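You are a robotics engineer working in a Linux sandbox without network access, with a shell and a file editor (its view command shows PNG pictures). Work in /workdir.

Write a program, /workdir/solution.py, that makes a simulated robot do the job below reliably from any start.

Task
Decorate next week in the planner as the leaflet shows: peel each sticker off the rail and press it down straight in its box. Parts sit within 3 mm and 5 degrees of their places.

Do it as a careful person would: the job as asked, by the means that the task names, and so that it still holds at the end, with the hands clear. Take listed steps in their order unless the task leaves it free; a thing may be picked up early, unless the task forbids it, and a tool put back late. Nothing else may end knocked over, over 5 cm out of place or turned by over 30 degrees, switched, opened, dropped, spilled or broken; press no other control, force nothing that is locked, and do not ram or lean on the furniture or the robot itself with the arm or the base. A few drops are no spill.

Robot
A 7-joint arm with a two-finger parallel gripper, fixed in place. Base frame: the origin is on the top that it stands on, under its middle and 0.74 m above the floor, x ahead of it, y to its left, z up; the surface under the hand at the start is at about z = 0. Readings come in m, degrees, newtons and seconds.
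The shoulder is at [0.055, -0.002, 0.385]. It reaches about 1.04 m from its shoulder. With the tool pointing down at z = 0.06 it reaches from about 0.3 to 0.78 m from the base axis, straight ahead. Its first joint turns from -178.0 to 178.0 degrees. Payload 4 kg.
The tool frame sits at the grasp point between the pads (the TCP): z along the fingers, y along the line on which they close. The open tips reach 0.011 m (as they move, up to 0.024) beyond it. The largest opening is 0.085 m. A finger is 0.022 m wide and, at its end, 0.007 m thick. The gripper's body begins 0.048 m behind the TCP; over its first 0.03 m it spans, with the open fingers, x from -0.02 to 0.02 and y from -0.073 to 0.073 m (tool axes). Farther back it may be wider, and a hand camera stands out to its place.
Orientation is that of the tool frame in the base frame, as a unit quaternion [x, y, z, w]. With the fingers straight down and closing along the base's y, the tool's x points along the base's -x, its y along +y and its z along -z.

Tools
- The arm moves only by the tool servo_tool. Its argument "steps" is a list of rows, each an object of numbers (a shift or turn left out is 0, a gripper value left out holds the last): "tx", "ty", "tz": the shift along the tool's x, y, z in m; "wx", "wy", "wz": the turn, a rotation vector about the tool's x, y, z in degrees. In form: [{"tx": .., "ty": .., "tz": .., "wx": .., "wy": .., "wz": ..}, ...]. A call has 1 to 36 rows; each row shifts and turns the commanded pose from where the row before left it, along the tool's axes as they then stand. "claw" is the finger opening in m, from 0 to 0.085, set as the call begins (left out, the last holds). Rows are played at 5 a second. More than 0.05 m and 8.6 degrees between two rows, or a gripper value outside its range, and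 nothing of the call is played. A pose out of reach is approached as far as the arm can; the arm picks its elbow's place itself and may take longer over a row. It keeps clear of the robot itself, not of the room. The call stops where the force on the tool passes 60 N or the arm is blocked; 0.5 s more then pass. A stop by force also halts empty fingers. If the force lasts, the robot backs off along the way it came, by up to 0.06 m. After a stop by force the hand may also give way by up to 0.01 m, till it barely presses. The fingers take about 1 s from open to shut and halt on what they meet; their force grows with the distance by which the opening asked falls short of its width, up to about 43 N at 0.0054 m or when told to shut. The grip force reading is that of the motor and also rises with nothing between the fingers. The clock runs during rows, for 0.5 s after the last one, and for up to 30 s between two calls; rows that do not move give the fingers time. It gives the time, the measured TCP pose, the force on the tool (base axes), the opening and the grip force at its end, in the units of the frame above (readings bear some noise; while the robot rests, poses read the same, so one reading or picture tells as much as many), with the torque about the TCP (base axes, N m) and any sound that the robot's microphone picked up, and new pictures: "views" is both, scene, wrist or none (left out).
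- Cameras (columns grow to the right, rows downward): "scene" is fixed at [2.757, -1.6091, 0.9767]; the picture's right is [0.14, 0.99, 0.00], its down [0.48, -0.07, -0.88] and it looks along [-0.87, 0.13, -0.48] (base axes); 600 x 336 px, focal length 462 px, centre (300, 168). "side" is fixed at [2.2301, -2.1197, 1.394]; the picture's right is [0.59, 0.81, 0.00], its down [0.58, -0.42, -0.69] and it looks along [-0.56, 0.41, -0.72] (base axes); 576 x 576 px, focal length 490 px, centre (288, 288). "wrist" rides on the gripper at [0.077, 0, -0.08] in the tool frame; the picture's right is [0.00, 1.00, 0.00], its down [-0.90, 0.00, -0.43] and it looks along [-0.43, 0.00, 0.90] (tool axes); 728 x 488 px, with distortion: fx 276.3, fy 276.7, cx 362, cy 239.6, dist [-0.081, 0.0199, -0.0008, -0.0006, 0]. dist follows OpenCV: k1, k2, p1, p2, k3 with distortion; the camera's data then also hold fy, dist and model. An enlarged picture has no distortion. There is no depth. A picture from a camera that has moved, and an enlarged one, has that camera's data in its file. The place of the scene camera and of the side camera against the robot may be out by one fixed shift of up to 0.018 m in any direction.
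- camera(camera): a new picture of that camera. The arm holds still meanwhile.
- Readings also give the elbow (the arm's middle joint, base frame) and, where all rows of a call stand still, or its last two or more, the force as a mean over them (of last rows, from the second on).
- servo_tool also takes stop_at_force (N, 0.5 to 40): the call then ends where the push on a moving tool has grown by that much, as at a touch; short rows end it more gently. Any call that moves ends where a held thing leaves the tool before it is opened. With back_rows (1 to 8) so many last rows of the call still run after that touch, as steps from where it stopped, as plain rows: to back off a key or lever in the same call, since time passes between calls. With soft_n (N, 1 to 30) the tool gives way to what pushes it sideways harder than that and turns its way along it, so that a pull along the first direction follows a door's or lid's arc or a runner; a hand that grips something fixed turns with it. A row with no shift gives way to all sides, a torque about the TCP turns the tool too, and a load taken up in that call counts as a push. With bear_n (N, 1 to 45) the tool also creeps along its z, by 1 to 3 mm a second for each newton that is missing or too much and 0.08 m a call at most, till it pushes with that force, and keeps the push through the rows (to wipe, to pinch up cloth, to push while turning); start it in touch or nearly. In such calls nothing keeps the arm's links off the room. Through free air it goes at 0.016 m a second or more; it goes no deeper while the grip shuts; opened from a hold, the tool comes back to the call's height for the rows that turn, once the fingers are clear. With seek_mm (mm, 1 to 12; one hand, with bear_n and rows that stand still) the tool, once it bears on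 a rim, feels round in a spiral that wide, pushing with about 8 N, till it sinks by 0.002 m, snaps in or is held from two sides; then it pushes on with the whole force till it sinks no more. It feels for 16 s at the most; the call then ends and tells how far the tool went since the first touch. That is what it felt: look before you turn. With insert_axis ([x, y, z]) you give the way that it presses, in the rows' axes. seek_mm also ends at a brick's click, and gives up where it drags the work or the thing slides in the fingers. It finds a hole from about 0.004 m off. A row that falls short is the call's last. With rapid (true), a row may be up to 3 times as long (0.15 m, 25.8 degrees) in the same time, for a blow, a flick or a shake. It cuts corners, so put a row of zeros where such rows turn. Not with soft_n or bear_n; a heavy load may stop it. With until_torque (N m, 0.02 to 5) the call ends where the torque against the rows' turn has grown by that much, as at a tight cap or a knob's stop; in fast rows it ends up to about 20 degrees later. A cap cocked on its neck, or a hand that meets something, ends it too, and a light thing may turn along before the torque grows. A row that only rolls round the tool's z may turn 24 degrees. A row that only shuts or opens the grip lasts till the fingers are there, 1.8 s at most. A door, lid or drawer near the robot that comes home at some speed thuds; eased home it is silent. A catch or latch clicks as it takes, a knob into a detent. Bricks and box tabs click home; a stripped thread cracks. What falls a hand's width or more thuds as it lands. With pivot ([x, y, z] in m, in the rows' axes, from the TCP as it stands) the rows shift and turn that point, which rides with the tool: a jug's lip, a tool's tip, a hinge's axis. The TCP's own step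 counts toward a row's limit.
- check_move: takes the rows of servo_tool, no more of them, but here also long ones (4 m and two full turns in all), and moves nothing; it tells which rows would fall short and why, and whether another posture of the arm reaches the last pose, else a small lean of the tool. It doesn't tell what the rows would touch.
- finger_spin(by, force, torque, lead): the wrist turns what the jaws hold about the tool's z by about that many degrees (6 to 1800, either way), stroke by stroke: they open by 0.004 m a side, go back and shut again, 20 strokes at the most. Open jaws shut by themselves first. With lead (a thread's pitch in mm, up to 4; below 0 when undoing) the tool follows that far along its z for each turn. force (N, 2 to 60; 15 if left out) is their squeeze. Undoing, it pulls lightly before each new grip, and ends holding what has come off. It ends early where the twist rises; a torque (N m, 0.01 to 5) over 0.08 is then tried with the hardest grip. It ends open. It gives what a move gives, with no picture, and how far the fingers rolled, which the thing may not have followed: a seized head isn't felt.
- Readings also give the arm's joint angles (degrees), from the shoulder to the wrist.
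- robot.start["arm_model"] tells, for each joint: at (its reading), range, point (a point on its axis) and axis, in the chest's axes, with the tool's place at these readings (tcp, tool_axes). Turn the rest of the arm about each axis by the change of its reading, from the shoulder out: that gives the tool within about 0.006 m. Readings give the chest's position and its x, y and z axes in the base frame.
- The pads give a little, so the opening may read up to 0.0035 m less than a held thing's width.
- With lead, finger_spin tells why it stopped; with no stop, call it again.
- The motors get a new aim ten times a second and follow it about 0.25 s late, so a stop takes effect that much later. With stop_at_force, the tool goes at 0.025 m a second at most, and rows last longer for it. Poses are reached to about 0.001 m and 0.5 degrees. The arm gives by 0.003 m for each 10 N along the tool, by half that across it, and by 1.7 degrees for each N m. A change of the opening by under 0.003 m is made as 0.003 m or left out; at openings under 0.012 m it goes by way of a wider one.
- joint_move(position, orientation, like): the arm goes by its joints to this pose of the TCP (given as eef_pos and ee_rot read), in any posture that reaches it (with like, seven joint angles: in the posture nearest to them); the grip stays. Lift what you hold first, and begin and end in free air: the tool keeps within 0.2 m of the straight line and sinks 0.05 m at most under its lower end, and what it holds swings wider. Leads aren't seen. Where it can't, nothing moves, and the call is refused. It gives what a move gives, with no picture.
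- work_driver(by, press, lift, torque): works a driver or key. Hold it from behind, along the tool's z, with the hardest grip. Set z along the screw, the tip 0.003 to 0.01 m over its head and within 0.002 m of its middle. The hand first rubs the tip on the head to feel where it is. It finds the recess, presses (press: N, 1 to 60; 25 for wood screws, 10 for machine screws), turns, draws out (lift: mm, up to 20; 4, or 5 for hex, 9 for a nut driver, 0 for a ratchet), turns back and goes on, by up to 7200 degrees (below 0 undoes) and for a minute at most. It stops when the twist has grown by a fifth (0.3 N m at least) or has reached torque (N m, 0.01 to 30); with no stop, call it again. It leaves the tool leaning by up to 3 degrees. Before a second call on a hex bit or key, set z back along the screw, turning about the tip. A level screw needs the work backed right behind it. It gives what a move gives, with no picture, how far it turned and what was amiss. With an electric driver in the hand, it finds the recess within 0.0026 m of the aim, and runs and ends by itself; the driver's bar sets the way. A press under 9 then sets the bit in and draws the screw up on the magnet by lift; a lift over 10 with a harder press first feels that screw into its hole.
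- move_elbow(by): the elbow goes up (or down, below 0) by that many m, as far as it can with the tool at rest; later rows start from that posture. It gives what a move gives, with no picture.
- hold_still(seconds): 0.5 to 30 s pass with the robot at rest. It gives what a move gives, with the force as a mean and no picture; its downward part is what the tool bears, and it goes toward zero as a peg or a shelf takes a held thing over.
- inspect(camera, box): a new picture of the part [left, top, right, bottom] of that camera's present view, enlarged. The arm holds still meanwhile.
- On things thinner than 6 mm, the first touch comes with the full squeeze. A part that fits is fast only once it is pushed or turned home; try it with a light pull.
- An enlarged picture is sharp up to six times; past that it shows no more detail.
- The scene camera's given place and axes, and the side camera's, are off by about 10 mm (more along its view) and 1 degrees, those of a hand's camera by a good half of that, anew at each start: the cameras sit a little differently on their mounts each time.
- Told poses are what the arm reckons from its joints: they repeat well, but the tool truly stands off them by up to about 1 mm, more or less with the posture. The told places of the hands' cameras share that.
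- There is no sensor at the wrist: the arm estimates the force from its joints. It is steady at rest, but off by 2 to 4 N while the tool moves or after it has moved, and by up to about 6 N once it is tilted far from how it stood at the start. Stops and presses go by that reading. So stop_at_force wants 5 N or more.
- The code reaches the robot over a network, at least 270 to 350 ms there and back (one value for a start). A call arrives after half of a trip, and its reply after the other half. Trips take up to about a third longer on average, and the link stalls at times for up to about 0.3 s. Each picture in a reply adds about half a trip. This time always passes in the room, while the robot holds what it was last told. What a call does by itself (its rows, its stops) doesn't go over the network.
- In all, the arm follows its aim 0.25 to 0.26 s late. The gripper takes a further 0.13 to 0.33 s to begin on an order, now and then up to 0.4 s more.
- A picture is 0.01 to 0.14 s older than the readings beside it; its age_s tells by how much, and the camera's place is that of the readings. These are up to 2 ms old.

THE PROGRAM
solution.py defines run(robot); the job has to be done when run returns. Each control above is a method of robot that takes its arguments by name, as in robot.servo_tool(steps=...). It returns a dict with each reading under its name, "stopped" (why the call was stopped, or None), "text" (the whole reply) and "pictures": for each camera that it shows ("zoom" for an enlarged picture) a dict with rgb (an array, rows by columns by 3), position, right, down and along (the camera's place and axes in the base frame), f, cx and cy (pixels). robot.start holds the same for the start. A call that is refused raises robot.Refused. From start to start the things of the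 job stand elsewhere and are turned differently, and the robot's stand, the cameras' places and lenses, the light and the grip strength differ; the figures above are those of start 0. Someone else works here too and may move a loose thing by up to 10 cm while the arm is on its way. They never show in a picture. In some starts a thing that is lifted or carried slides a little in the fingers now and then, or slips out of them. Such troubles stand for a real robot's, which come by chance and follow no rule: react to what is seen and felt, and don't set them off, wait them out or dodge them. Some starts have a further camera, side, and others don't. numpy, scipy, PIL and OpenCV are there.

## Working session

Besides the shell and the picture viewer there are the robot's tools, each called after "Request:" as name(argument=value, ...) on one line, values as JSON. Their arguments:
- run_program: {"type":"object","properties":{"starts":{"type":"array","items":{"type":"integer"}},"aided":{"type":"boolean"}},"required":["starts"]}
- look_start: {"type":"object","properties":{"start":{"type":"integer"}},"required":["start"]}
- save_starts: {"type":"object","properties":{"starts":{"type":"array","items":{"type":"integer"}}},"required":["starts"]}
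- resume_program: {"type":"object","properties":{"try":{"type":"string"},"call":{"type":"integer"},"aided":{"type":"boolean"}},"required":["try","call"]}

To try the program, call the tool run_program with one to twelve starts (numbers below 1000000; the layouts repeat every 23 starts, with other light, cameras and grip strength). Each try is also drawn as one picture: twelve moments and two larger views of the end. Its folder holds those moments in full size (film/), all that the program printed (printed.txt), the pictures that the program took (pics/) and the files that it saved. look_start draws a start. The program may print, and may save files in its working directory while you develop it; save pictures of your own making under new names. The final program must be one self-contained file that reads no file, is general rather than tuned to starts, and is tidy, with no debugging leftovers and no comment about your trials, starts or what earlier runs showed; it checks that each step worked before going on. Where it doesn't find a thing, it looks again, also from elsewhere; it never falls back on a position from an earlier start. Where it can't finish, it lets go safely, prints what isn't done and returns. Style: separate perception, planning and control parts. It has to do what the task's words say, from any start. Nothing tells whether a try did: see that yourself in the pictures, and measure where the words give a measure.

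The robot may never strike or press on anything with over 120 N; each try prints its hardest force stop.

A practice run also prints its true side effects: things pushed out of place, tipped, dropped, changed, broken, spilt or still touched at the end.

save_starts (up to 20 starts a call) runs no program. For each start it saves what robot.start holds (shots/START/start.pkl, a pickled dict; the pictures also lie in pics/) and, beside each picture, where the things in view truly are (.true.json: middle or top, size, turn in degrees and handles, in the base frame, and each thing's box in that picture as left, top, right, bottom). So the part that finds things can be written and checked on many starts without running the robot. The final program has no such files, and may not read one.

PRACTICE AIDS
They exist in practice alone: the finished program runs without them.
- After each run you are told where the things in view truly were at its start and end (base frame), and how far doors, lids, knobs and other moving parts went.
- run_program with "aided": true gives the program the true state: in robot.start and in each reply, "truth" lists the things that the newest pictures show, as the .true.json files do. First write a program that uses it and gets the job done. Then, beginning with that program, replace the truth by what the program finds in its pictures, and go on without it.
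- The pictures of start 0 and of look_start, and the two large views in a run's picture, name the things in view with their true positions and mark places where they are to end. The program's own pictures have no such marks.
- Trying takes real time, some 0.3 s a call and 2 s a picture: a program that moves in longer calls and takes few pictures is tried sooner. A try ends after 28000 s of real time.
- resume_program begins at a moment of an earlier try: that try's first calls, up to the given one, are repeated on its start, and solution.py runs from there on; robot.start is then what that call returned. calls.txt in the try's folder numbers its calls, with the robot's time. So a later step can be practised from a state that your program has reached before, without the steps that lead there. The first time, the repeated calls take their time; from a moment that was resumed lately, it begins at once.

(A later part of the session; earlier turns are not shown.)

```bash
cd /workdir; cat src/f_arm.py src/g_plan.py
```

```text
# ======================================================================================================
# Planning
# ======================================================================================================

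class ArmModel:
    """The arm's kinematics. Postures are in degrees."""

    def __init__(self, start):
        model, axes = start["arm_model"], np.array(start["chest axes"]).T
        self.home = np.array(model["at"], float)
        self.limits = np.array(model["range"], float)
        self.points = np.array(model["point"]) @ axes.T + start["chest position"]
        self.axes = np.array(model["axis"]) @ axes.T
        self.axes /= np.linalg.norm(self.axes, axis=1)[:, None]
        self.tool = frame(Rotation.from_quat(start["ee_rot"]).as_matrix(), start["eef_pos"])
        self.shoulder, elbow, wrist = self.points[[1, 3, 5]]
        self.upper_arm, self.forearm = np.linalg.norm(elbow - self.shoulder), np.linalg.norm(wrist - elbow)
        self.wrist_in_tool = apply(inverse(self.tool), wrist)

    def forward(self, posture):
        """The tool's frame, and a point on each joint's axis with its direction."""
        steps = Rotation.from_rotvec(self.axes * (posture - self.home)[:, None], degrees=True).as_matrix()
        rotation, origin, points, axes = np.eye(3), np.zeros(3), np.zeros((7, 3)), np.zeros((7, 3))
        for i, step in enumerate(steps):
            points[i], axes[i] = rotation @ self.points[i] + origin, rotation @ self.axes[i]
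            rotation = rotation @ step
            origin = points[i] - rotation @ self.points[i]
        return frame(rotation, origin) @ self.tool, points, axes

    def solve(self, goal, posture):
        """The posture near the given one that reaches a goal, whatever the joints' ranges; or None."""
        for _ in range(40):
            tool, points, axes = self.forward(posture)
            error = np.r_[goal[:3, 3] - tool[:3, 3], 0.3 * Rotation.from_matrix(goal[:3, :3] @ tool[:3, :3].T).as_rotvec()]
            if np.linalg.norm(error) < 5e-4:
                return posture
            jacobian = np.vstack([np.cross(axes, tool[:3, 3] - points).T, 0.3 * axes.T])
            step = jacobian.T @ np.linalg.solve(jacobian @ jacobian.T + 1e-4 * np.eye(6), error)
            posture = posture + np.degrees(step * min(1, 0.5 / np.abs(step).max()))
        return None

    def elbow_bend(self, goal):
        a, b = self.upper_arm, self.forearm
        span = np.linalg.norm(apply(goal, self.wrist_in_tool) - self.shoulder)
        return float(np.degrees(np.arccos(np.clip((span * span - a * a - b * b) / (2 * a * b), -1, 1))))

    def reach_strain(self, goal):
        """The strain that a pose puts on the elbow, however the other joints stand."""
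        bend = self.elbow_bend(goal)
        return max(0.0, (40 - bend) / 22, (bend - self.limits[3, 1] + 20) / 16)

    def postures(self, goal):
        """The two postures with the elbow up that reach a goal, one for each way of the wrist."""
        if self.reach_strain(goal) > 1:
            return []
        wrist = apply(goal, self.wrist_in_tool) - self.shoulder
        a, b, c = self.upper_arm, self.forearm, np.linalg.norm(wrist)
        lean = np.arccos(wrist[2] / c) - np.arccos((a * a + c * c - b * b) / (2 * a * c))
        posture = np.array([np.degrees(np.arctan2(wrist[1], wrist[0])), np.degrees(lean), 0, self.elbow_bend(goal), 0, 0, 0])
        for _ in range(2):  # aim the tool by the wrist's three joints
            tool, _, axes = self.forward(posture)
            along, across = np.sign(axes[6] @ tool[:3, 2]) * goal[:3, 2], np.cross(axes[5], axes[4])
            posture[4] += np.degrees(np.arctan2(along @ np.cross(axes[4], across), along @ across))
            posture[5] = np.degrees(np.arccos(np.clip(along @ axes[4], -1, 1)))
            tool, _, axes = self.forward(posture)
            posture[6] += np.degrees(np.arctan2(np.cross(tool[:3, 0], goal[:3, 0]) @ axes[6], tool[:3, 0] @ goal[:3, 0]))
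        posture = self.solve(goal, posture)
        if posture is None:
            return []
        flipped = posture * (1, 1, 1, 1, 1, -1, 1) + (0, 0, 0, 0, 180, 0, 180)
        return [(way + 180) % 360 - 180 for way in (posture, flipped)]

    def strain(self, posture):
        """0 for an easy posture, 1 for one that is as near to a joint's end as is wise."""
        room = np.minimum(posture - self.limits[:, 0], self.limits[:, 1] - posture).min()
        return max(0.0, (20 - room) / 16, (40 - posture[3]) / 22, 0.3 * (1 - abs(posture[5]) / 20))


class Room:
    """What the arm must keep clear of, as boxes."""

    # Spheres (x, y, z, radius) in the tool frame around the gripper's body, the wrist and the camera.
    BULK = np.array([(0, 0, -0.11, 0.045), (0, 0, -0.15, 0.048), (0, 0, -0.2, 0.052), (0, 0, -0.26, 0.055),
                     (0.075, -0.03, -0.095, 0.025), (0.075, 0.03, -0.095, 0.025), (0.06, 0, -0.14, 0.045)])
    LEAFLET_TOP = 0.28

    def __init__(self, model, page=None, rail=None, stickers=()):
        self.model = model
        base = shift(*(model.points[0, :2] - (0.06, 0)))
        spans = [(base, (-0.1, -0.135, 0), (0.125, 0.216, 0.105)),  # the robot's stand
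                 (base, (-0.08, 0.13, 0), (-0.01, 0.2, 1.5)),  # the post on it
                 (base, (-1, -2, 0), (-0.16, 2, 2))]  # the wall behind it
        if page is None:
            spans.append((np.eye(4), (-2, -2, -1), (2, 2, self.LEAFLET_TOP)))
        else:
            spans += [(page, (-2, -2, -1), (2, 2, -0.003)),
                      (page, (-SPIRAL_HALF_WIDTH, -0.115, -1), (SPIRAL_HALF_WIDTH, 0.115, 0.01)),
                      (page, (-0.009, -0.115, -1), (0.009, 0.115, SPIRAL_RISE)),
                      (rail, (-RAIL_HALF_LENGTH, 0, -1), (RAIL_HALF_LENGTH, RAIL_DEPTH, 0)),
                      (rail, (-0.36, RAIL_DEPTH + 0.035, -1), (0.36, 0.5, self.LEAFLET_TOP - rail[2, 3])),
                      (rail, (-2, 0.36, -1), (2, 2, 2))]  # the wall behind the leaflet
            spans += [(rail @ sticker.place, (-sticker.size[0] / 2, -sticker.size[1] / 2, -0.002),
                       (sticker.size[0] / 2, sticker.size[1] / 2, 0.002)) for sticker in stickers]
        self.frames = np.array([inverse(pose @ shift(*np.add(low, high) / 2)) for pose, low, high in spans])
        self.halves = np.array([np.subtract(high, low) / 2 for _, low, high in spans])
        self.fingers = {}

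    def _distance(self, points):
        local = np.einsum("bij,pj->bpi", self.frames[:, :3, :3], points) + self.frames[:, None, :3, 3]
        beyond = np.abs(local) - self.halves[:, None]
        return (np.linalg.norm(np.maximum(beyond, 0), axis=-1) + np.minimum(beyond.max(-1), 0)).min(0)

    def gap(self, posture, opening=0.0):
        """The least distance between the arm and the room, or between the hand and the arm."""
        if opening not in self.fingers:
            self.fingers[opening] = np.vstack([np.linspace(block[:4], block[4:], 7).reshape(-1, 3)
                                               for block in gripper_blocks(opening)])
        tool, joints, _ = self.model.forward(posture)
        hand = apply(tool, np.vstack([self.fingers[opening], self.BULK[:, :3]]))
        radii = np.r_[np.zeros(len(self.fingers[opening])), self.BULK[:, 3]]
        forearm = np.linspace(joints[3], joints[5], 5)
        trunk = np.vstack([np.linspace(joints[1] - (0, 0, 0.28), joints[1], 6), np.linspace(joints[1], joints[3], 7)])
        own = np.linalg.norm(hand[:, None] - trunk, axis=-1).min(1) - radii - 0.07
        return float(min((self._distance(hand) - radii).min(), self._distance(forearm).min() - 0.06, own.min()))

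    def rate(self, posture, legs, limit=1.0):
        """The greatest strain along straight moves through (goal, opening) legs; infinite if they fail."""
        worst, pose = self.model.strain(posture), self.model.forward(posture)[0]
        for goal, opening in legs:
            for pose in subdivide(pose, [goal], 0.06, 15):
                posture = self.model.solve(pose, posture)
                if posture is None or self.gap(posture, opening) < 0.001:
                    return np.inf
                worst = max(worst, self.model.strain(posture))
                if worst > limit:
                    return np.inf
        return worst

    def route(self, start, goal):
        """Postures through which the joints can go from one posture to another in free air, or None."""
        def raised(posture, share):
            return posture + share * (np.array([0, 10, 0, 75, 0, 0, 0]) - posture) * (0, 1, 1, 1, 0, 0, 0)

        def sweep(a, b):
            return np.linspace(a, b, 2 + int(np.abs(b - a).max() / 5))

        def detours():
            yield []
            for share in (0.2, 0.4, 0.7, 1.0):
                yield [raised(start, share), raised(goal, share)]
            chance, (low, high) = np.random.default_rng(0), (self.model.limits + (5, -5)).T
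            for spread in np.linspace(0.3, 1.0, 300):
                yield [np.clip(raised(end, chance.uniform(0, spread)) + spread * chance.normal(0, (35, 15, 0, 20, 40, 30, 40)), low, high)
                       for end in (start, goal)]

        least = min(0.04, self.gap(start) - 0.004, self.gap(goal) - 0.004)
        for detour in detours():
            stops = [start, *detour, goal]
            if all(self.gap(posture) > least for posture in itertools.chain(detour, *map(sweep, stops, stops[1:]))):
                return [posture for a, b in zip(stops, stops[1:])
                        for posture in np.linspace(a, b, 2 + int(np.abs(b - a)[:6].max() / 60))[1:]]
        return None


# The wrist camera's place in the tool frame, and a direction from it in which nothing hides the view.
CAMERA_IN_TOOL = np.array([0.077, 0.0, -0.08])
CLEAR_SIGHT = np.array([-0.14, 0.0, 0.99])


def sighting(rotation, point, distance):
    """The tool pose of this orientation from which the camera sees a point at that distance."""
    return frame(rotation, np.asarray(point) - rotation @ (CAMERA_IN_TOOL + CLEAR_SIGHT * distance))


def plan_view(room, posture, point, distance, direction, across=None):
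    """A posture near the given one from which the camera sees a point, as near as can be to a wished
    direction of sight and with the picture's long side along a wished axis; or None."""
    options = []
    for tilt, swing, roll in itertools.product((0, 15, 30, 45, 60), range(0, 360, 30), range(0, 360, 20)):
        if tilt == 0 and swing:
            continue
        rotation = (turn("z", swing) @ turn("y", 180 - tilt) @ turn("z", roll))[:3, :3]
        pose = sighting(rotation, point, distance)
        if room.model.reach_strain(pose) < 1:
            off_sight = np.degrees(np.arccos(np.clip(rotation @ CLEAR_SIGHT @ direction, -1, 1)))
            off_axis = 0 if across is None else np.degrees(np.arccos(min(abs(rotation[:, 1] @ across), 1)))
            options.append(((off_sight + 0.7 * off_axis) / 40, pose))
    best = (np.inf, None)
    for cost, pose in sorted(options, key=lambda option: option[0]):
        if cost > best[0]:
            break
        for candidate in room.model.postures(pose):
            strain = room.model.strain(candidate)
            total = cost + strain + np.abs(candidate - posture).max() / 400
            if strain < 1 and total < best[0] and room.gap(candidate) > 0.03:
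                best = (total, candidate)
    return best[1]


def middle_slope(tilt, far):
    """The slope of a springy strip's middle piece between a held piece and a far piece that rests on its edge."""
    middle = far
    for _ in range(8):
        a, b = np.cos(np.radians([middle, far]))
        middle = (tilt * b + far * (a + b)) / (a + 2 * b)
    return middle


class Hold:
    """A way to pinch a sticker by one end and to roll it off the rail and onto the page.

    The sticker is taken as a strip that runs along y from the held end and bends in three stiff pieces.
    heading: the strip's turn against the sticker; skew: the fingers' turn against the strip, in its plane;
    side: on which side of the fingers the camera is.
    """

    LOOSE, PARTED = 0.005, 0.013  # openings of the fingers: to see whether the sticker stays, and to let it go
    HOVER = 8.0  # a slope of the far piece at which its glue does not yet touch

    def __init__(self, size, heading, skew, side):
        self.strip, self.skew = turn("z", heading), skew
        self.width, self.length = size if size == TALL else size[::-1]
        self.piece = self.length / 3
        self.bend = -self.piece / 2
        along = np.array([np.sin(np.radians(skew)), np.cos(np.radians(skew)), 0])
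        across = side * np.array([along[1], -along[0], 0])
        pad = (np.linspace(-1, 1, 45)[:, None, None] * PAD_HALF_WIDTH * across
               - np.linspace(0, 0.035, 71)[:, None] * along).reshape(-1, 3)
        y = self.bend - 0.006 - pad[:, 1].max()
        if size == TALL:  # the pinched patch is centred on the end piece
            x = -pad[pad[:, 1] + y > -self.length / 2, 0].mean()
        else:  # it lies on the part of the end piece that stands out over the rail's edge
            front = -np.sign(heading)
            x = front * (0.005 - (front * pad[:, 0]).min())
            y = min(y, self.bend - 0.010 - pad[np.abs(pad[:, 0] + x) < self.width / 2, 1].max())
        self.grip = frame(np.column_stack([across, np.cross(along, across), along]), (x, y, 0) - TIP_REACH * along)

    def opening(self, tilt):
        """The opening with which fingers at this tilt pass over and under the flat end piece."""
        return 2 * (self.piece * np.sin(np.radians(tilt)) + 0.004)

    def pose(self, place, tilt, along=0.0, up=0.0):
        """The tool pose with the held piece tilted about the first bend, and that bend shifted from its flat place."""
        return place @ self.strip @ shift(0, self.bend + along, up) @ turn("x", -tilt) @ shift(0, -self.bend) @ self.grip

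    def bent(self, place, tilt, middle, far, height=0.0):
        """The tool pose with the pieces at these slopes and the far edge that high over its place."""
        slopes = np.radians([middle, far])
        return self.pose(place, tilt, self.piece * (2 - np.cos(slopes).sum()), self.piece * np.sin(slopes).sum() + height)

    def slope_to(self, height):
        return np.degrees(np.arcsin(height / self.piece))

    def hanging(self, place, tilt, height):
        return self.bent(place, tilt, tilt, tilt, height)

    def rolling(self, place, tilt):
        """Tool poses from the first touch of the far edge till the far piece hovers."""
        return [self.bent(place, tilt, middle_slope(tilt, far), far) for far in np.linspace(tilt, self.HOVER, 7)]

    def seating(self, place, tilt):
        """Tool poses from there till the far piece lies flat and the first bend is just over the page."""
        return ([self.bent(place, tilt, middle_slope(tilt, far), far) for far in (self.HOVER, self.HOVER / 2)]
                + [self.bent(place, tilt, middle, 0) for middle in np.linspace(middle_slope(tilt, 0), self.slope_to(0.002), 3)])

    def before(self, place, tilt):
        """The tool pose in front of the rail from which the open fingers slide over the sticker's end."""
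        return shift(*(place[:3, :3] @ (0, -0.013 if self.length == TALL[1] else -0.02, 0))) @ self.pose(place, tilt)

    def leaving(self, place, tilt):
        """Tool poses that draw the parted fingers off the sticker's end, and then up."""
        return [self.pose(place, tilt, -1.25 * self.piece, up) for up in (0.002, 0.06)]

    def slack(self, tilt):
        """How far the sticker slides out of the fingers as they shut on it at this tilt."""
        return shift(*apply(self.strip, (0, 0.0085 * np.sin(np.radians(tilt)) ** 4 + 0.2 * (self.piece - 0.018), 0)))

    def lying(self, points):
        """Which points of the sticker's frame lie flat on the page while its end is between the fingers."""
        return apply(inverse(self.strip), points)[..., 1] > self.bend + 0.9 * self.piece

    def dab_points(self):
        """Two points on each piece in the sticker's frame, from the far edge to the held end."""
        return [apply(self.strip, (side * (-1) ** i * self.width / 4, (1 - i) * self.piece, 0))
                for i in range(3) for side in (-1, 1)]


@dataclass
class Plan:
    hold: Hold
    pick_tilt: float
    lay_tilt: float
    posture: np.ndarray = None  # at the first pose of the legs

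    def legs(self, source, target):
        """The main tool poses from the rail, or with no source from the air, to the page, each with the fingers' opening."""
        hold, pick, lay, legs = self.hold, self.pick_tilt, self.lay_tilt, []
        if source is not None:
            before = hold.before(source, pick)
            legs += [(pose, hold.opening(pick)) for pose in (shift(z=0.05) @ before, before, hold.pose(source, pick))]
            legs += [(hold.hanging(source, pick, 0.025), 0.0)]
        legs += [(pose, 0.0) for pose in (hold.hanging(target, lay, 0.08), hold.hanging(target, lay, 0.0), hold.pose(target, lay))]
        return legs + [(pose, hold.PARTED) for pose in hold.leaving(target, lay)]


def holds_for(size, tried=()):
    """(cost, hold) for the ways to pinch a sticker of this size. The plainer and the less tried, the cheaper;
    a skew that brings the camera down toward the page costs more."""
    if size == TALL:
        holds = [(skew / 120, Hold(size, 0, side * skew, side))
                 for skew in (0, 8, 15, 18, 21, 25, 30, 38, 45, 50, 55, 60) for side in (1, -1)]
    else:
        holds = [(abs(skew - 8) / 120 + (side != end) * skew / 40, Hold(size, 90 * end, end * skew, side))
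                 for skew in (4, 8, 14, 22, 32, 44) for end in (1, -1) for side in (1, -1) if side == end or skew < 10]
    return [(cost + 0.3 * sum(np.allclose(hold.grip, other.grip) for other in tried), hold) for cost, hold in holds]


def plans_for(size, holds):
    """(cost, plan) for the ways to carry a sticker with these (cost, hold)s."""
    if size == TALL:
        picks = [(0.0, 35), (0.15, 45), (0.15, 26), (0.4, 55), (0.4, 18)]
        lays = [(0.0, 68), (0.2, 76), (0.3, 62), (0.45, 84)]
    else:
        picks = [(0.0, 35), (0.15, 45), (0.1, 26), (0.25, 18)]
        lays = [(0.0, 64), (0.1, 72), (0.15, 56), (0.35, 50), (0.25, 80), (0.4, 86)]
    return [(a + b + c, Plan(hold, pick, lay)) for (a, hold), (b, pick), (c, lay) in itertools.product(holds, picks, lays)]


def plan_sticker(room, posture, source, target, plans):
    """The plan with which the arm can best bring a sticker from the rail to its box, or None."""
    options = []
    for cost, plan in plans:
        legs = plan.legs(source, target)
        strain = max(room.model.reach_strain(goal) for goal, _ in legs)
        if strain < 1:
            options.append((cost + strain, cost, plan, legs))
    best = (np.inf, None)
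    for least, cost, plan, legs in sorted(options, key=lambda option: option[0]):
        if least > best[0] - 0.05:
            break
        for candidate in room.model.postures(legs[0][0]):
            known = cost + np.abs(candidate - posture).max() / 2000
            total = known + room.rate(candidate, legs, min(1.0, best[0] - known))
            if total < best[0]:
                best, plan.posture = (total, plan), candidate
    return best[1]


def dab_pose(rotation, point):
    """The tool pose of this orientation with the lowest part of the shut fingertips on a point."""
    corners = np.array([(x, y, TIP_REACH) for x in (-PAD_HALF_WIDTH, PAD_HALF_WIDTH) for y in (-0.0065, 0.0065)]) @ rotation.T
    weights = np.exp((corners[:, 2].min() - corners[:, 2]) / 0.001)
    return frame(rotation, point - weights @ corners / weights.sum())


def plan_dabs(room, posture, hold, place):
    """A posture from which the camera sees a lying sticker and the shut fingers can go on to press it down,
    as upright as can be; or None."""
    outward = np.cross(place[:3, 3] - room.model.shoulder, (0, 0, 1))
    outward /= np.linalg.norm(outward)
    best = (np.inf, None)
    for lean, spin in itertools.product((0, 10, -10, 20, 30, 40), (0, 180)):
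        if abs(lean) / 40 > best[0]:
            break
        rotation = (nudge(np.r_[0, 0, 0, outward * np.radians(lean)]) @ place @ hold.strip @ turn("z", spin) @ turn("x", 180))[:3, :3]
        dabs = [dab_pose(rotation, point) for point in apply(place, hold.dab_points())]
        legs = [(pose, 0.0) for pose in [shift(z=0.02) @ dabs[0]] + dabs]
        for candidate in room.model.postures(sighting(rotation, place[:3, 3], 0.17)):
            cost = abs(lean) / 40 + np.abs(candidate - posture).max() / 1000 + room.rate(candidate, legs)
            if cost < best[0]:
                best = (cost, candidate)
    return best[1]
```

```bash
cd /workdir; cat src/h_hand.py
```

```text
# ======================================================================================================
# Control
# ======================================================================================================

class Trouble(Exception):
    """A step has not worked."""


class Hand:
    """The arm with its gripper and camera, commanded by tool poses."""

    ROWS_PER_CALL = 36
    NEAR = (0.003, 2.0)  # distance and angle within which a pose counts as reached

    def __init__(self, robot):
        self.robot, self.reading = robot, robot.start
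        self.model, self.mount = ArmModel(robot.start), Mount()
        self.aim = self.pose

    @property
    def pose(self):
        return frame(Rotation.from_quat(self.reading["ee_rot"]).as_matrix(), self.reading["eef_pos"])

    @property
    def posture(self):
        return np.array(self.reading["joint angles"], float)

    @property
    def opening(self):
        return float(self.reading["finger_gap"])

    @property
    def holds(self):
        """Whether the shut fingers have something between them."""
        return self.opening >= 0.0002

    def _play(self, poses, **options):
        """Play one row per pose; return whether the call ran to its end."""
        rows = []
        for start, end in zip([self.aim] + poses, poses):
            step = inverse(start) @ end
            values = np.r_[step[:3, 3], Rotation.from_matrix(step[:3, :3]).as_rotvec(degrees=True)]
            rows.append(dict(zip(("tx", "ty", "tz", "wx", "wy", "wz"), values.tolist())))
        return self._take(self.robot.servo_tool(steps=rows, **options), poses[-1])

    def _take(self, reading, goal):
        """Take in a move's reply. Only a stop for a change of what is held leaves the move to be taken up again."""
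        self.reading, stop = reading, reading["stopped"]
        self.aim = self.pose if stop else goal
        if stop and "left the tool" not in stop:
            raise Trouble("something is in the arm's way")
        return not stop

    def _follow(self, goals, step, **options):
        poses = subdivide(self.aim, goals, step, 7)
        for _ in range(4 + len(poses) // self.ROWS_PER_CALL):
            part, poses = poses[:self.ROWS_PER_CALL], poses[self.ROWS_PER_CALL:]
            if not self._play(part, **options):
                nearest = int(np.argmin([np.dot(apart(self.pose, pose), (1, 0.002)) for pose in part]))
                poses = subdivide(self.aim, part[min(nearest + 1, len(part) - 1):] + poses, step, 7)
            if not poses:
                return
        raise Trouble("the arm keeps stopping")

    def move(self, goals, step=0.03, **options):
        """Go through tool poses along straight lines."""
        self._follow(goals, step, **options)
        if not within(inverse(self.pose) @ self.aim, self.NEAR):
            self._play([self.aim] * 5)
            if not within(inverse(self.pose) @ self.aim, self.NEAR):
                raise Trouble("the arm does not reach a pose")

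    def press(self, goals, give):
        """Go through tool poses, the last in touch with the page, and on down till the arm gives by so much.
        The arm's spring tells a light push better than its force reading does."""
        for spare in (0.0017, 0.0037, 0.0057, 0.0077):
            deep = shift(z=-give - spare) @ goals[-1]
            self._follow(goals + [deep, deep] if spare < 0.002 else [deep, deep], 0.005)
            if self.pose[2, 3] - deep[2, 3] > give:
                return
        raise Trouble("the page is not felt where it should be")

    def rise(self, height):
        """Go straight up to a height, or as far toward it as the arm reaches."""
        climb = height - self.aim[2, 3]
        if climb > 0:
            self._follow([shift(z=climb) @ self.aim], 0.02)

    def travel(self, room, posture):
        """Go through free air to a posture."""
        route = room.route(self.posture, posture)
        if route is None:
            raise Trouble("there is no free way for the arm")
        for _ in range(len(route) + 8):
            goal = self.model.forward(route[0])[0]
            try:
                reading = self.robot.joint_move(position=goal[:3, 3].tolist(), like=route[0].tolist(),
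                                                orientation=Rotation.from_matrix(goal[:3, :3]).as_quat().tolist())
            except self.robot.Refused:
                route.insert(0, (self.posture + route[0]) / 2)
                continue
            if self._take(reading, goal):
                route.pop(0)
            if not route:
                return
        raise Trouble("the arm does not get along its way")

    def grip(self, opening, sink=0.0):
        """Open or shut the fingers, while the tool's aim sinks by so much."""
        self._play([shift(z=-sink * share) @ self.aim for share in (0.5, 1, 1)], claw=opening)

    def look(self, point=None, span=0.0):
        """A new view from the wrist camera; with a point, an enlarged one of the span around it."""
        picture = self.robot.camera(camera="wrist")["pictures"]["wrist"]
        view = View(picture, self.mount, self.pose, self.opening)
        if point is None:
            return view
        middle, half = view.pixels(np.asarray(point)), span / 2 / view.pixel_size(point)
        box = np.clip([middle - half, middle + half], 0, view.rgb.shape[1::-1]).astype(int).ravel().tolist()
        return View(self.robot.inspect(camera="wrist", box=box)["pictures"]["zoom"], self.mount, self.pose, self.opening)
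```

```bash
cd /workdir; cat src/i_job.py
```

```text
DOWN = np.array([0.0, 0.0, -1.0])


def slanted(pose, heading, slant):
    """A downward direction, slanted toward a heading in the given frame."""
    return (pose @ turn("z", heading) @ turn("y", -slant))[:3, :3] @ DOWN


class Job:
    SAFE_HEIGHT = 0.42
    GUARD_FORCE = 12.0
    SEAT_GIVE, DAB_GIVE = 0.0018, 0.006  # how far the arm gives: about 4 N and 12 N
    SEAT_FOLLOW = 0.004  # how much deeper it aims as the fingers open
    CORRECTION = 0.7  # the share of a seen error that the next try makes up for
    # Distances and angles from its box: for a sticker to be let go (try by try), what that may add, and when it is done.
    LET_GO, SETTLING, DONE = [(0.0015, 2.5), (0.0017, 2.8), (0.002, 3.2)], (0.0005, 1.0), (0.003, 5.0)

    def __init__(self, robot):
        self.hand = Hand(robot)
        self.failures = (Trouble, robot.Refused)
        self.start_pictures = robot.start["pictures"]
        self.page = self.rail = None
        self.pictured = {}  # the leaflet's faces by box
        self.on_rail, self.on_page = [], []
        self.results = {}  # by box: how far its sticker lies from it

    @property
    def filled(self):
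        return [sticker.box for sticker in self.on_page]

    def room(self, without=None):
        return Room(self.hand.model, self.page, self.rail, [sticker for sticker in self.on_rail if sticker is not without])

    def view_from(self, point, distance, direction, across=None, near=None, span=None):
        """Take the camera to see a point and look; None if the arm cannot."""
        room = self.room()
        posture = plan_view(room, self.hand.posture if near is None else near, point, distance, direction, across)
        if posture is None:
            return None
        self.hand.travel(room, posture)
        return self.hand.look() if span is None else self.hand.look(point, span)

    # -------------------------------------------------------------------------------------------- survey

    def search_spots(self):
        """Frames over which to look for the planner, the likeliest first."""
        if self.page is not None:
            return [self.page @ level(x, y, 0, yaw) for x, y, yaw in ((0, 0.04, 0), (0.1, 0, 20), (-0.1, 0, -20), (0, 0.1, 45))]
        hand, guesses = self.hand, []
        for name, picture in self.start_pictures.items():
            view = View(picture, None, hand.model.tool, hand.opening) if name == "wrist" else View(picture)
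            score, guess = guess_planner(view, (0.4, 0.0), 0.7)
            guesses.append((score - 0.2 * (name == "scene"), guess))
        around = [turn("z", heading) @ level(0.5, 0, PAGE_HEIGHT, 90) for heading in (0, -45, 45, -75, 75)]
        return [guess for _, guess in sorted(guesses, key=lambda item: -item[0])] + around

    def overlook(self):
        """Find the planner and the rail from high above."""
        spots = self.search_spots()
        self.hand.rise(self.SAFE_HEIGHT if self.page is None else 0.2)
        for spot in spots:
            view = self.view_from(spot[:3, 3], 0.5, DOWN, spot[:3, 0])
            page = view and spot_planner(view, spot[:2, 3], self.filled)
            if page is None:
                continue
            page = flattened(page, PAGE_HEIGHT if self.page is None else self.page[2, 3])
            guess = page @ RAIL_FROM_PLANNER
            rail = find_rail(view, guess)
            if rail is None:
                view = self.view_from(guess[:3, 3], 0.45, DOWN, guess[:3, 0])
                rail = view and find_rail(view, guess)
            if rail is not None:
                self.page, self.rail = page, rail
                return
        raise Trouble("the planner and the rail are not found")

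    def get_bearings(self):
        """Find the planner and the rail anew, as they may have been moved."""
        self.overlook()
        view = self.view_from(self.page[:3, 3], 0.3, DOWN, self.page[:3, 0])
        page = view and find_planner(view, self.page, self.filled)[0]
        if page is not None:
            self.page = flattened(page, self.page[2, 3])

    def calibrate_camera(self):
        """Learn how the wrist camera sits from views of the pages from several sides."""
        for _ in range(3):
            self.overlook()
            views = [self.view_from(self.page[:3, 3], 0.26, slanted(self.page, 144 * i, 25), (self.page @ turn("z", 45 * i))[:3, 0])
                     for i in range(5)]
            page = learn_mount(self.hand.mount, [view for view in views if view], self.page)
            if page is not None:
                self.page = page
                return
        raise Trouble("the views of the planner do not agree")

    def study_leaflet(self, attempt):
        """Read the leaflet; each attempt begins from another side."""
        middle = flattened(self.rail @ shift(0, LEAFLET_BEHIND_RAIL), LEAFLET_MIDDLE_HEIGHT)
        sides = [(0.42, 90, 50), (0.5, 70, 35), (0.5, 110, 35), (0.55, 90, 20)]
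        for distance, heading, slant in np.roll(sides, -attempt, 0):
            view = self.view_from(middle[:3, 3], distance, slanted(middle, heading, slant), middle[:3, 0])
            face = view and find_leaflet(view, self.rail)
            pictured = None if face is None else read_leaflet(view, face)
            if pictured:
                self.pictured = pictured
                return
        raise Trouble("the leaflet cannot be read")

    def study_rail(self):
        """Find the stickers on the rail and their boxes; return whether the two match one to one."""
        wanted = {box: face for box, face in self.pictured.items() if box not in self.filled}
        found, left = [], list(wanted)
        for x, distance in ((-0.17, 0.32), (0.17, 0.32), (0.0, 0.4), (0.26, 0.28), (-0.26, 0.28)):
            view = self.view_from(apply(self.rail, (x, 0, 0)), distance, DOWN, self.rail[:3, 0])
            for sticker in find_stickers(view, self.rail) if view else []:
                if all(apart(sticker.place, other.place)[0] > 0.02 for other in found):
                    found.append(sticker)
            left = assign_boxes(found, wanted)
            if not left:
                break
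        self.on_rail = found
        return not left and all(sticker.box for sticker in found)

    def survey(self):
        self.calibrate_camera()
        for attempt in range(3):
            self.get_bearings()
            self.study_leaflet(attempt)
            if self.study_rail():
                return

    # ------------------------------------------------------------------------------------------ one sticker

    def peel(self, sticker, tried):
        """Pinch a sticker's end and roll it off the rail; return the plan for it."""
        hand, seat = self.hand, self.rail @ sticker.place
        plan = plan_sticker(self.room(without=sticker), hand.posture, seat, self.page @ sticker.box.place,
                            plans_for(sticker.size, holds_for(sticker.size, tried)))
        if plan is None:
            raise Trouble("the arm has no way to carry it")
        hold, tilt = plan.hold, plan.pick_tilt
        view = self.view_from(seat[:3, 3], 0.2, DOWN, near=plan.posture, span=0.11)
        source, look = find_on_rail(view, self.rail, sticker) if view else (None, None)
        if source is None:
            raise Trouble("it is not where it was on the rail")
        sticker.look = look
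        before = hold.before(source, tilt)
        hand.travel(self.room(), plan.posture)
        try:
            for pose in (shift(z=0.05) @ before, before):
                hand.move([pose], 0.01, stop_at_force=self.GUARD_FORCE, claw=hold.opening(tilt))
                if not is_on_rail(hand.look(), source, sticker):
                    raise Trouble("it has moved")
            tried.append(hold)
            hand.move([hold.pose(source, tilt)], 0.005, stop_at_force=self.GUARD_FORCE)
            hand.grip(0.0)
            if hand.opening > 0.003:
                raise Trouble("the fingers do not shut on it")
        except self.failures:
            hand.grip(hold.opening(tilt))
            hand.move([shift(z=max(hand.pose[2, 3] - before[2, 3], 0)) @ before, shift(z=0.05) @ before], 0.01)
            raise
        try:
            self.roll_up(hold, source, tilt, 0.025)
        except self.failures:
            hand.rise(0.18)
        if not hand.holds:
            raise Trouble("the fingers are empty")
        self.on_rail.remove(sticker)
        return plan

    def roll_up(self, hold, place, tilt, height):
        """Roll a held sticker off what it lies on."""
        path = hold.rolling(place, tilt) + hold.seating(place, tilt)
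        self.hand.move([pose for pose in path[::-1] if pose[2, 3] > self.hand.pose[2, 3]] + [hold.hanging(place, tilt, height)], 0.006)

    def track(self, view, sticker):
        """The planner's frame in a view from near a sticker's box."""
        page = track_planner(view, self.page, self.filled + [sticker.box])
        if page is None:
            raise Trouble("the planner is not where it was")
        self.page = flattened(page, self.page[2, 3])
        return page

    def measure(self, sticker, part=everything):
        """Look how a sticker lies against its box."""
        view = self.hand.look()
        error = offset_in_box(view, self.track(view, sticker), sticker, self.filled, part)
        if error is None:
            raise Trouble("it is not seen in its box")
        return error

    def let_go(self, sticker, hold, place, tilt, bounds):
        """Seat the sticker and part the fingers in two steps, for as long as it stays within the bounds; return
        how it lies. Pushing on as they open keeps the sticker from springing up."""
        self.hand.press([hold.pose(place, tilt)], self.SEAT_GIVE)
        for opening, sink in ((hold.LOOSE, self.SEAT_FOLLOW), (hold.PARTED, -self.SEAT_FOLLOW)):
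            self.hand.grip(opening, sink)
            error = self.measure(sticker, hold.lying)
            if not within(error, bounds):
                break
        return error

    def take_back(self, hold, place, tilt):
        """Shut the fingers on a sticker's end again, if they have parted."""
        if self.hand.opening > hold.LOOSE / 2:
            self.hand.move([hold.pose(place, tilt, up=0.0015)], 0.004)
            self.hand.grip(0.0)

    def lay(self, sticker, plan, all_bounds):
        """Roll the held sticker into its box, and again till it lies within the bounds of that try; then draw
        the fingers off it. If it never lies well, they keep it."""
        hand, hold, tilt = self.hand, plan.hold, plan.lay_tilt
        hand.move([hold.hanging(self.page @ sticker.box.place, tilt, 0.08)], 0.045)
        self.track(hand.look(), sticker)
        place = self.page @ sticker.box.place @ inverse(hold.slack(plan.pick_tilt))
        hand.move([hold.hanging(place, tilt, 0.006)] + hold.rolling(place, tilt)[:1])
        try:
            hand.move(hold.rolling(place, tilt) + hold.seating(place, tilt), 0.006)
            for bounds in all_bounds:
                error, settled = self.measure(sticker, hold.lying), np.add(bounds, self.SETTLING)
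                if within(error, bounds) and within(error := self.let_go(sticker, hold, place, tilt, settled), settled):
                    break
                better = inverse(self.page) @ place @ inverse(between(np.eye(4), error, self.CORRECTION))
                self.take_back(hold, place, tilt)
                hand.move(hold.seating(place, tilt)[::-1] + hold.rolling(place, tilt)[:3:-1], 0.003)
                self.track(hand.look(), sticker)
                place = self.page @ better
                hand.move(hold.rolling(place, tilt)[4:] + hold.seating(place, tilt), 0.004)
            else:
                raise Trouble("it does not stay in its box")
        except self.failures:
            self.take_back(hold, place, tilt)
            self.roll_up(hold, place, tilt, 0.08)
            raise
        away, above = hold.leaving(place, tilt)
        hand.move([hold.pose(place, tilt), away], 0.003)
        hand.move([above])

    def put_in_box(self, sticker, plan):
        """Lay the held sticker, starting over while it is still in the fingers. The last try lets it go however it lies."""
        for attempt, all_bounds in enumerate([self.LET_GO] * 3 + [self.LET_GO + [(1.0, 180.0)]]):
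            try:
                if attempt:
                    plan = self.return_to_box(sticker, plan)
                self.lay(sticker, plan, all_bounds)
            except self.failures as trouble:
                print(f"{sticker.box.name}: {trouble}")
            self.hand.grip(0.0)
            if not self.hand.holds:
                return
        raise Trouble(f"the sticker for {sticker.box.name} stays in the fingers")

    def return_to_box(self, sticker, former):
        """Find the planner anew and bring the held sticker over its box; return the plan for laying it."""
        self.get_bearings()
        room = self.room()
        plans = [(cost, plan) for cost, plan in plans_for(sticker.size, [(0.0, former.hold)]) if plan.pick_tilt == former.pick_tilt]
        plan = plan_sticker(room, self.hand.posture, None, self.page @ sticker.box.place, plans)
        if plan is None:
            raise Trouble("the arm has no way to lay it")
        self.hand.travel(room, plan.posture)
        return plan

    def press_down(self, sticker, hold):
        """Press each piece of the lying sticker with the shut fingers, and see where it ends."""
        hand, room = self.hand, self.room()
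        posture = plan_dabs(room, hand.posture, hold, self.page @ sticker.box.place)
        if posture is None:
            raise Trouble("the arm cannot press it")
        hand.travel(room, posture)
        lookout, error = hand.aim, self.measure(sticker)
        dabs = [dab_pose(lookout[:3, :3], point) for point in apply(self.page @ sticker.box.place @ error, hold.dab_points())]
        hand.move([shift(z=0.02) @ dabs[0], shift(z=0.005) @ dabs[0]])
        for last, dab in zip(dabs[:1] + dabs, dabs):
            hand.press([shift(z=0.005) @ last, shift(z=0.005) @ dab, dab], self.DAB_GIVE)
        hand.move([dabs[-1], shift(z=0.02) @ dabs[-1], lookout])
        self.results[sticker.box] = self.measure(sticker)

    def make_fast(self, sticker, hold):
        for attempt in range(3):
            try:
                if attempt:
                    self.get_bearings()
                return self.press_down(sticker, hold)
            except self.failures as trouble:
                print(f"{sticker.box.name}: {trouble}")

    # ------------------------------------------------------------------------------------------- all stickers

    def decorate(self):
        """Do the tall stickers first, as they are in the way of the fingers that take the wide ones."""
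        self.survey()
        failed, tried = dict.fromkeys(self.pictured, 0), {box: [] for box in self.pictured}
        while waiting := [sticker for sticker in self.on_rail if sticker.box and failed[sticker.box] < 4]:
            sticker = min(waiting, key=lambda sticker: failed[sticker.box] + 1.5 * (sticker.size == WIDE))
            try:
                plan = self.peel(sticker, tried[sticker.box])
            except self.failures as trouble:
                print(f"{sticker.box.name}: {trouble}")
                failed[sticker.box] += 1
                self.get_bearings()
                self.study_rail()
                continue
            self.put_in_box(sticker, plan)
            self.on_page.append(sticker)
            self.make_fast(sticker, plan.hold)

    def stand_clear(self):
        self.hand.grip(0.04)
        self.hand.rise(0.25)

    def report(self):
        undone = [box.name for box in self.pictured if box not in self.results or not within(self.results[box], self.DONE)]
        if not self.pictured:
            print("Not done: no sticker is placed.")
        else:
            print("Not done: " + ", ".join(undone) if undone else f"Done: all {len(self.pictured)} stickers are in their boxes.")


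def run(robot):
    job = Job(robot)
    for step in (job.decorate, job.stand_clear):
        try:
            step()
        except job.failures as trouble:
            print("Stopped:", trouble)
    job.report()
```

```bash
cd /workdir; cat dev/harness.py; cat tmp/x.py; cat dev/sub.py
```

```text
# ---- dev harness
import pickle, time as _time, traceback
np.set_printoptions(precision=2, suppress=True, linewidth=170)
_LOG = open("log.txt", "w"); _CALLS = open("mycalls.txt", "w"); _S = dict(n=0, truth={}, pics=0, job=None, t=0, name='', t0=_time.time(), fresh=set())
def log(*a): print('[%d %.0fs]' % (_S['n'], _S['t']), *a, file=_LOG, flush=True)
def fmt(T): return 'None' if T is None else '(%.1f %.1f %.1f | %.1f)' % (*(T[:3, 3] * 1000), yaw_of(T))
_STD = ('time', 'eef_pos', 'ee_rot', 'wrist_force', 'mean force', 'moment', 'finger_gap', 'gripper_force', 'joint angles', 'elbow', "joints allow a turn about the tool's z of", 'chest position', 'chest axes')
class _Proxy:
    def __init__(s, r):
        s.r = r; s.start = r.start; s.Refused = r.Refused; s.note(r.start)
    def note(s, rep):
        _S['t'] = rep.get('time', _S['t'])
        if rep.get('truth'):
            _S['fresh'] = {t['name'] for t in rep['truth']}
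            for t in rep['truth']: _S['truth'][t['name']] = t
    def __getattr__(s, k):
        f = getattr(s.r, k)
        def g(**kw):
            _S['n'] += 1; t0, c0 = _time.time(), _time.process_time()
            try: rep = f(**kw)
            except s.Refused as e:
                log('REFUSED', k, str(e)[:200]); raise
            s.note(rep); print(_S['n'], k, len(kw.get('steps', [])), 'sim %.1f' % _S['t'], 'at %.1f took %.1f cpu %.1f' % (t0 - _S['t0'], _time.time() - t0, c0), rep.get('eef_pos'), rep.get('wrist_force'), rep.get('finger_gap'), (rep.get('stopped') or '')[:50], file=_CALLS, flush=True)
            st = rep.get('stopped')
            if st and 'as much as was asked' not in st: log('STOP', k, st[:90], rep.get('wrist_force'))
            odd = [l for l in rep.get('text', '').split('\n') if l and l.split(':')[0] not in _STD and k not in ('camera', 'inspect') and not l.startswith('stopped')]
            if odd: log('TEXT', k, ' | '.join(odd)[:200])
            return rep
        return g
def true_page():
    t = _S['truth'].get('open weekly planner')
    if t: return level(*t['centre'][:2], 0.02, t['yaw'])
_NAMES = {'SAT row 3': 'blue', 'MON row 2': 'yellow', 'WED row 3': 'green', 'THU row 2': 'black', 'NOTES row 1': 'teal', 'SUN row 2': 'red', 'FRI row 1': 'pink', 'TUE row 1': 'brown', 'SAT-SUN strip': 'purple', 'MON-TUE strip': 'orange'}
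def true_of(sticker):
    for n, t in _S['truth'].items():
        if sticker.box and n.startswith(_NAMES.get(sticker.box.name, '?')) and n in _S['fresh']: return t
def true_err(sticker):
    t, P = true_of(sticker), true_page()
    if t is None or P is None: return ''
    return 'TRUE ' + fmt(inverse(P @ sticker.box.place) @ level(*t['centre'], t['yaw'])) + ' tilt %g z %s' % (t['tilt'], np.round(np.array(t['foot_top_z']) * 1000))
def wrap(owner, name, after=None, before=None):
    f = owner[name] if isinstance(owner, dict) else getattr(owner, name)
    def g(*a, **k):
        if before: before(*a, **k)
        r = f(*a, **k)
        if after: after(r, *a, **k)
        return r
    if isinstance(owner, dict): owner[name] = g
    else: setattr(owner, name, g)
G = globals()
_view_init = View.__init__
def _vi(s, picture, mount=None, tool=None, opening=0.0):
    _view_init(s, picture, mount, tool, opening); s.picture, s.opening, s.n = picture, opening, _S['n']
View.__init__ = _vi
def keep(view, tag, **extra):
    pic = dict(view.picture); pic['rgb'] = cv2.imencode('.png', pic['rgb'])[1]
    pickle.dump(dict(pic=pic, tool=view.tool, opening=view.opening, mount=view.mount.values, truth=[_S['truth'][n] for n in _S['fresh']], **extra), open('%03d_%s.pkl' % (view.n, tag), 'wb'))
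def sd(s): return dict(size=s.size, place=s.place, look=s.look.astype(np.float16), box=s.box and s.box.name)
wrap(G, 'guess_planner', lambda r, *a: log('guess %.2f' % r[0], fmt(r[1])))
wrap(G, 'spot_planner', lambda r, v, *a: (log('spot', fmt(r), 'true', fmt(true_page())), keep(v, 'spot')))
wrap(G, 'find_planner', lambda r, v, g, *a: (log(' planner', fmt(r[0]), r[1] and len(r[1].rays)), r[0] is None and keep(v, 'noplanner', guess=g)))
wrap(G, 'calibrate', lambda r, *a: log('calib', r[0] * 1000, fmt(r[1]), 'misfit %.1f' % (r[2] * 1000)))
wrap(G, 'find_rail', lambda r, v, g: log('rail at', fmt(None if r is None else inverse(g) @ r), _S['face']))
wrap(G, 'find_leaflet', lambda r, v, p: (log('leaflet', fmt(None if r is None else inverse(p) @ r), _S['face']), keep(v, 'leaflet', rail=p)))
wrap(G, 'read_leaflet', lambda r, *a: log('read', r and len(r)))
wrap(G, 'find_stickers', lambda r, v, p: (log('rail', ' '.join('%.1f/%.1f/%.1f' % (s.place[0, 3] * 1000, s.place[1, 3] * 1000, yaw_of(s.place)) for s in r)), keep(v, 'rail', rail=p)))
wrap(G, 'assign_boxes', lambda r, s, p: log('assign', [_NAMES.get(k.box and k.box.name) for k in s], 'left', [b.name for b in r][:3]))
wrap(G, 'plan_sticker', lambda p, *a: log('plan', p and '%d/%d side %d tilts %d/%d' % (yaw_of(p.hold.strip), p.hold.skew, np.sign((inverse(turn('z', -p.hold.skew)) @ p.hold.grip)[0, 0]), p.pick_tilt, p.lay_tilt), p and np.round(p.posture)))
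wrap(G, 'find_on_rail', lambda r, v, p, s: (log('on rail', fmt(None if r[0] is None else inverse(p @ s.place) @ r[0])), keep(v, 'onrail', rail=p, sticker=sd(s))))
wrap(Pattern, 'find', lambda r, *a: _S.update(face='%.2f' % r[0]))
wrap(G, 'track_planner', lambda r, v, p, f: (_S.update(fit=fmt(None if r is None else inverse(p @ f[-1].place) @ r @ f[-1].place) + ' ' + _S['face']), (r is None or apart(r, p)[0] > 0.002) and log('track', _S['fit']), r is None and keep(v, 'notrack', page=p, filled=[b.name for b in f])))
wrap(G, 'is_on_rail', lambda r, v, p, s: (log('still', r, _S['face'], _S['area']), r or keep(v, 'still', place=p, sticker=sd(s))))
wrap(G, 'match_face', lambda r, *a: _S.update(area='%.0f' % (r[2] * 1e6), face='%.2f' % r[0]))
def _oib(r, v, p, s, filled, part):
    whole = part is everything
    tag = 'lies' if whole else 'seat%d' % round(v.opening * 1000)
    t = true_of(s); h = _S['job'].hand
    tr = '' if t is None else 'T' + fmt(inverse(p @ s.box.place) @ level(*t['centre'], t['yaw'])) + ' t%g' % t['tilt']
    log(tag, _S['face'], fmt(r), 'a' + _S['area'], tr, 'pg', _S['fit'], 'lag %.1f' % ((h.pose[2, 3] - h.aim[2, 3]) * 1000), true_err(s) if whole else '')
    keep(v, tag, page=p, sticker=sd(s), filled=[b.name for b in filled], hold=None if whole else (yaw_of(part.__self__.strip), part.__self__.skew))
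wrap(G, 'offset_in_box', _oib)
wrap(Job, 'peel', lambda r, j, *a: log('peeled gap', j.hand.opening), lambda j, s, *a: log('=====', _NAMES.get(s.box.name), 'real %.0f' % (_time.time() - _S['t0'])))
wrap(Hand, 'press', lambda r, h, g, f: _S.setdefault('pr', []).append('%.1f/%.1f/%.0f' % ((h.pose[2, 3] - g[-1][2, 3]) * 1000, (h.pose[2, 3] - h.aim[2, 3]) * 1000, h.reading['wrist_force'][2])))
wrap(Job, 'press_down', lambda *a: log('presses', ' '.join(_S.pop('pr', []))))
wrap(Trouble, '__init__', before=lambda s, m: log('TROUBLE', m))
wrap(Job, '__init__', lambda r, j, *a: _S.update(job=j))
CAP = 1e9
def _cap(j, *a):
    if _time.time() - _S['t0'] > CAP: raise Trouble('time cap')
wrap(Job, 'make_fast', lambda r, j, *a: _cap(j))
_run = run
def run(robot):
    try: _run(_Proxy(robot))
    except Exception:
        log(traceback.format_exc()); print(traceback.format_exc()[-400:])
    log('end real %.0f' % (_time.time() - _S['t0']))
CAP = 7200
def sub(path, old, new):
    path='/workdir/'+path
    s=open(path).read(); assert s.count(old)==1,(path,old,s.count(old)); open(path,'w').write(s.replace(old,new))
def between_(path, a, b, new):
    path='/workdir/'+path
    s=open(path).read(); i=s.index(a); j=s.index(b,i) if b else len(s); open(path,'w').write(s[:i]+new+s[j:])
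```

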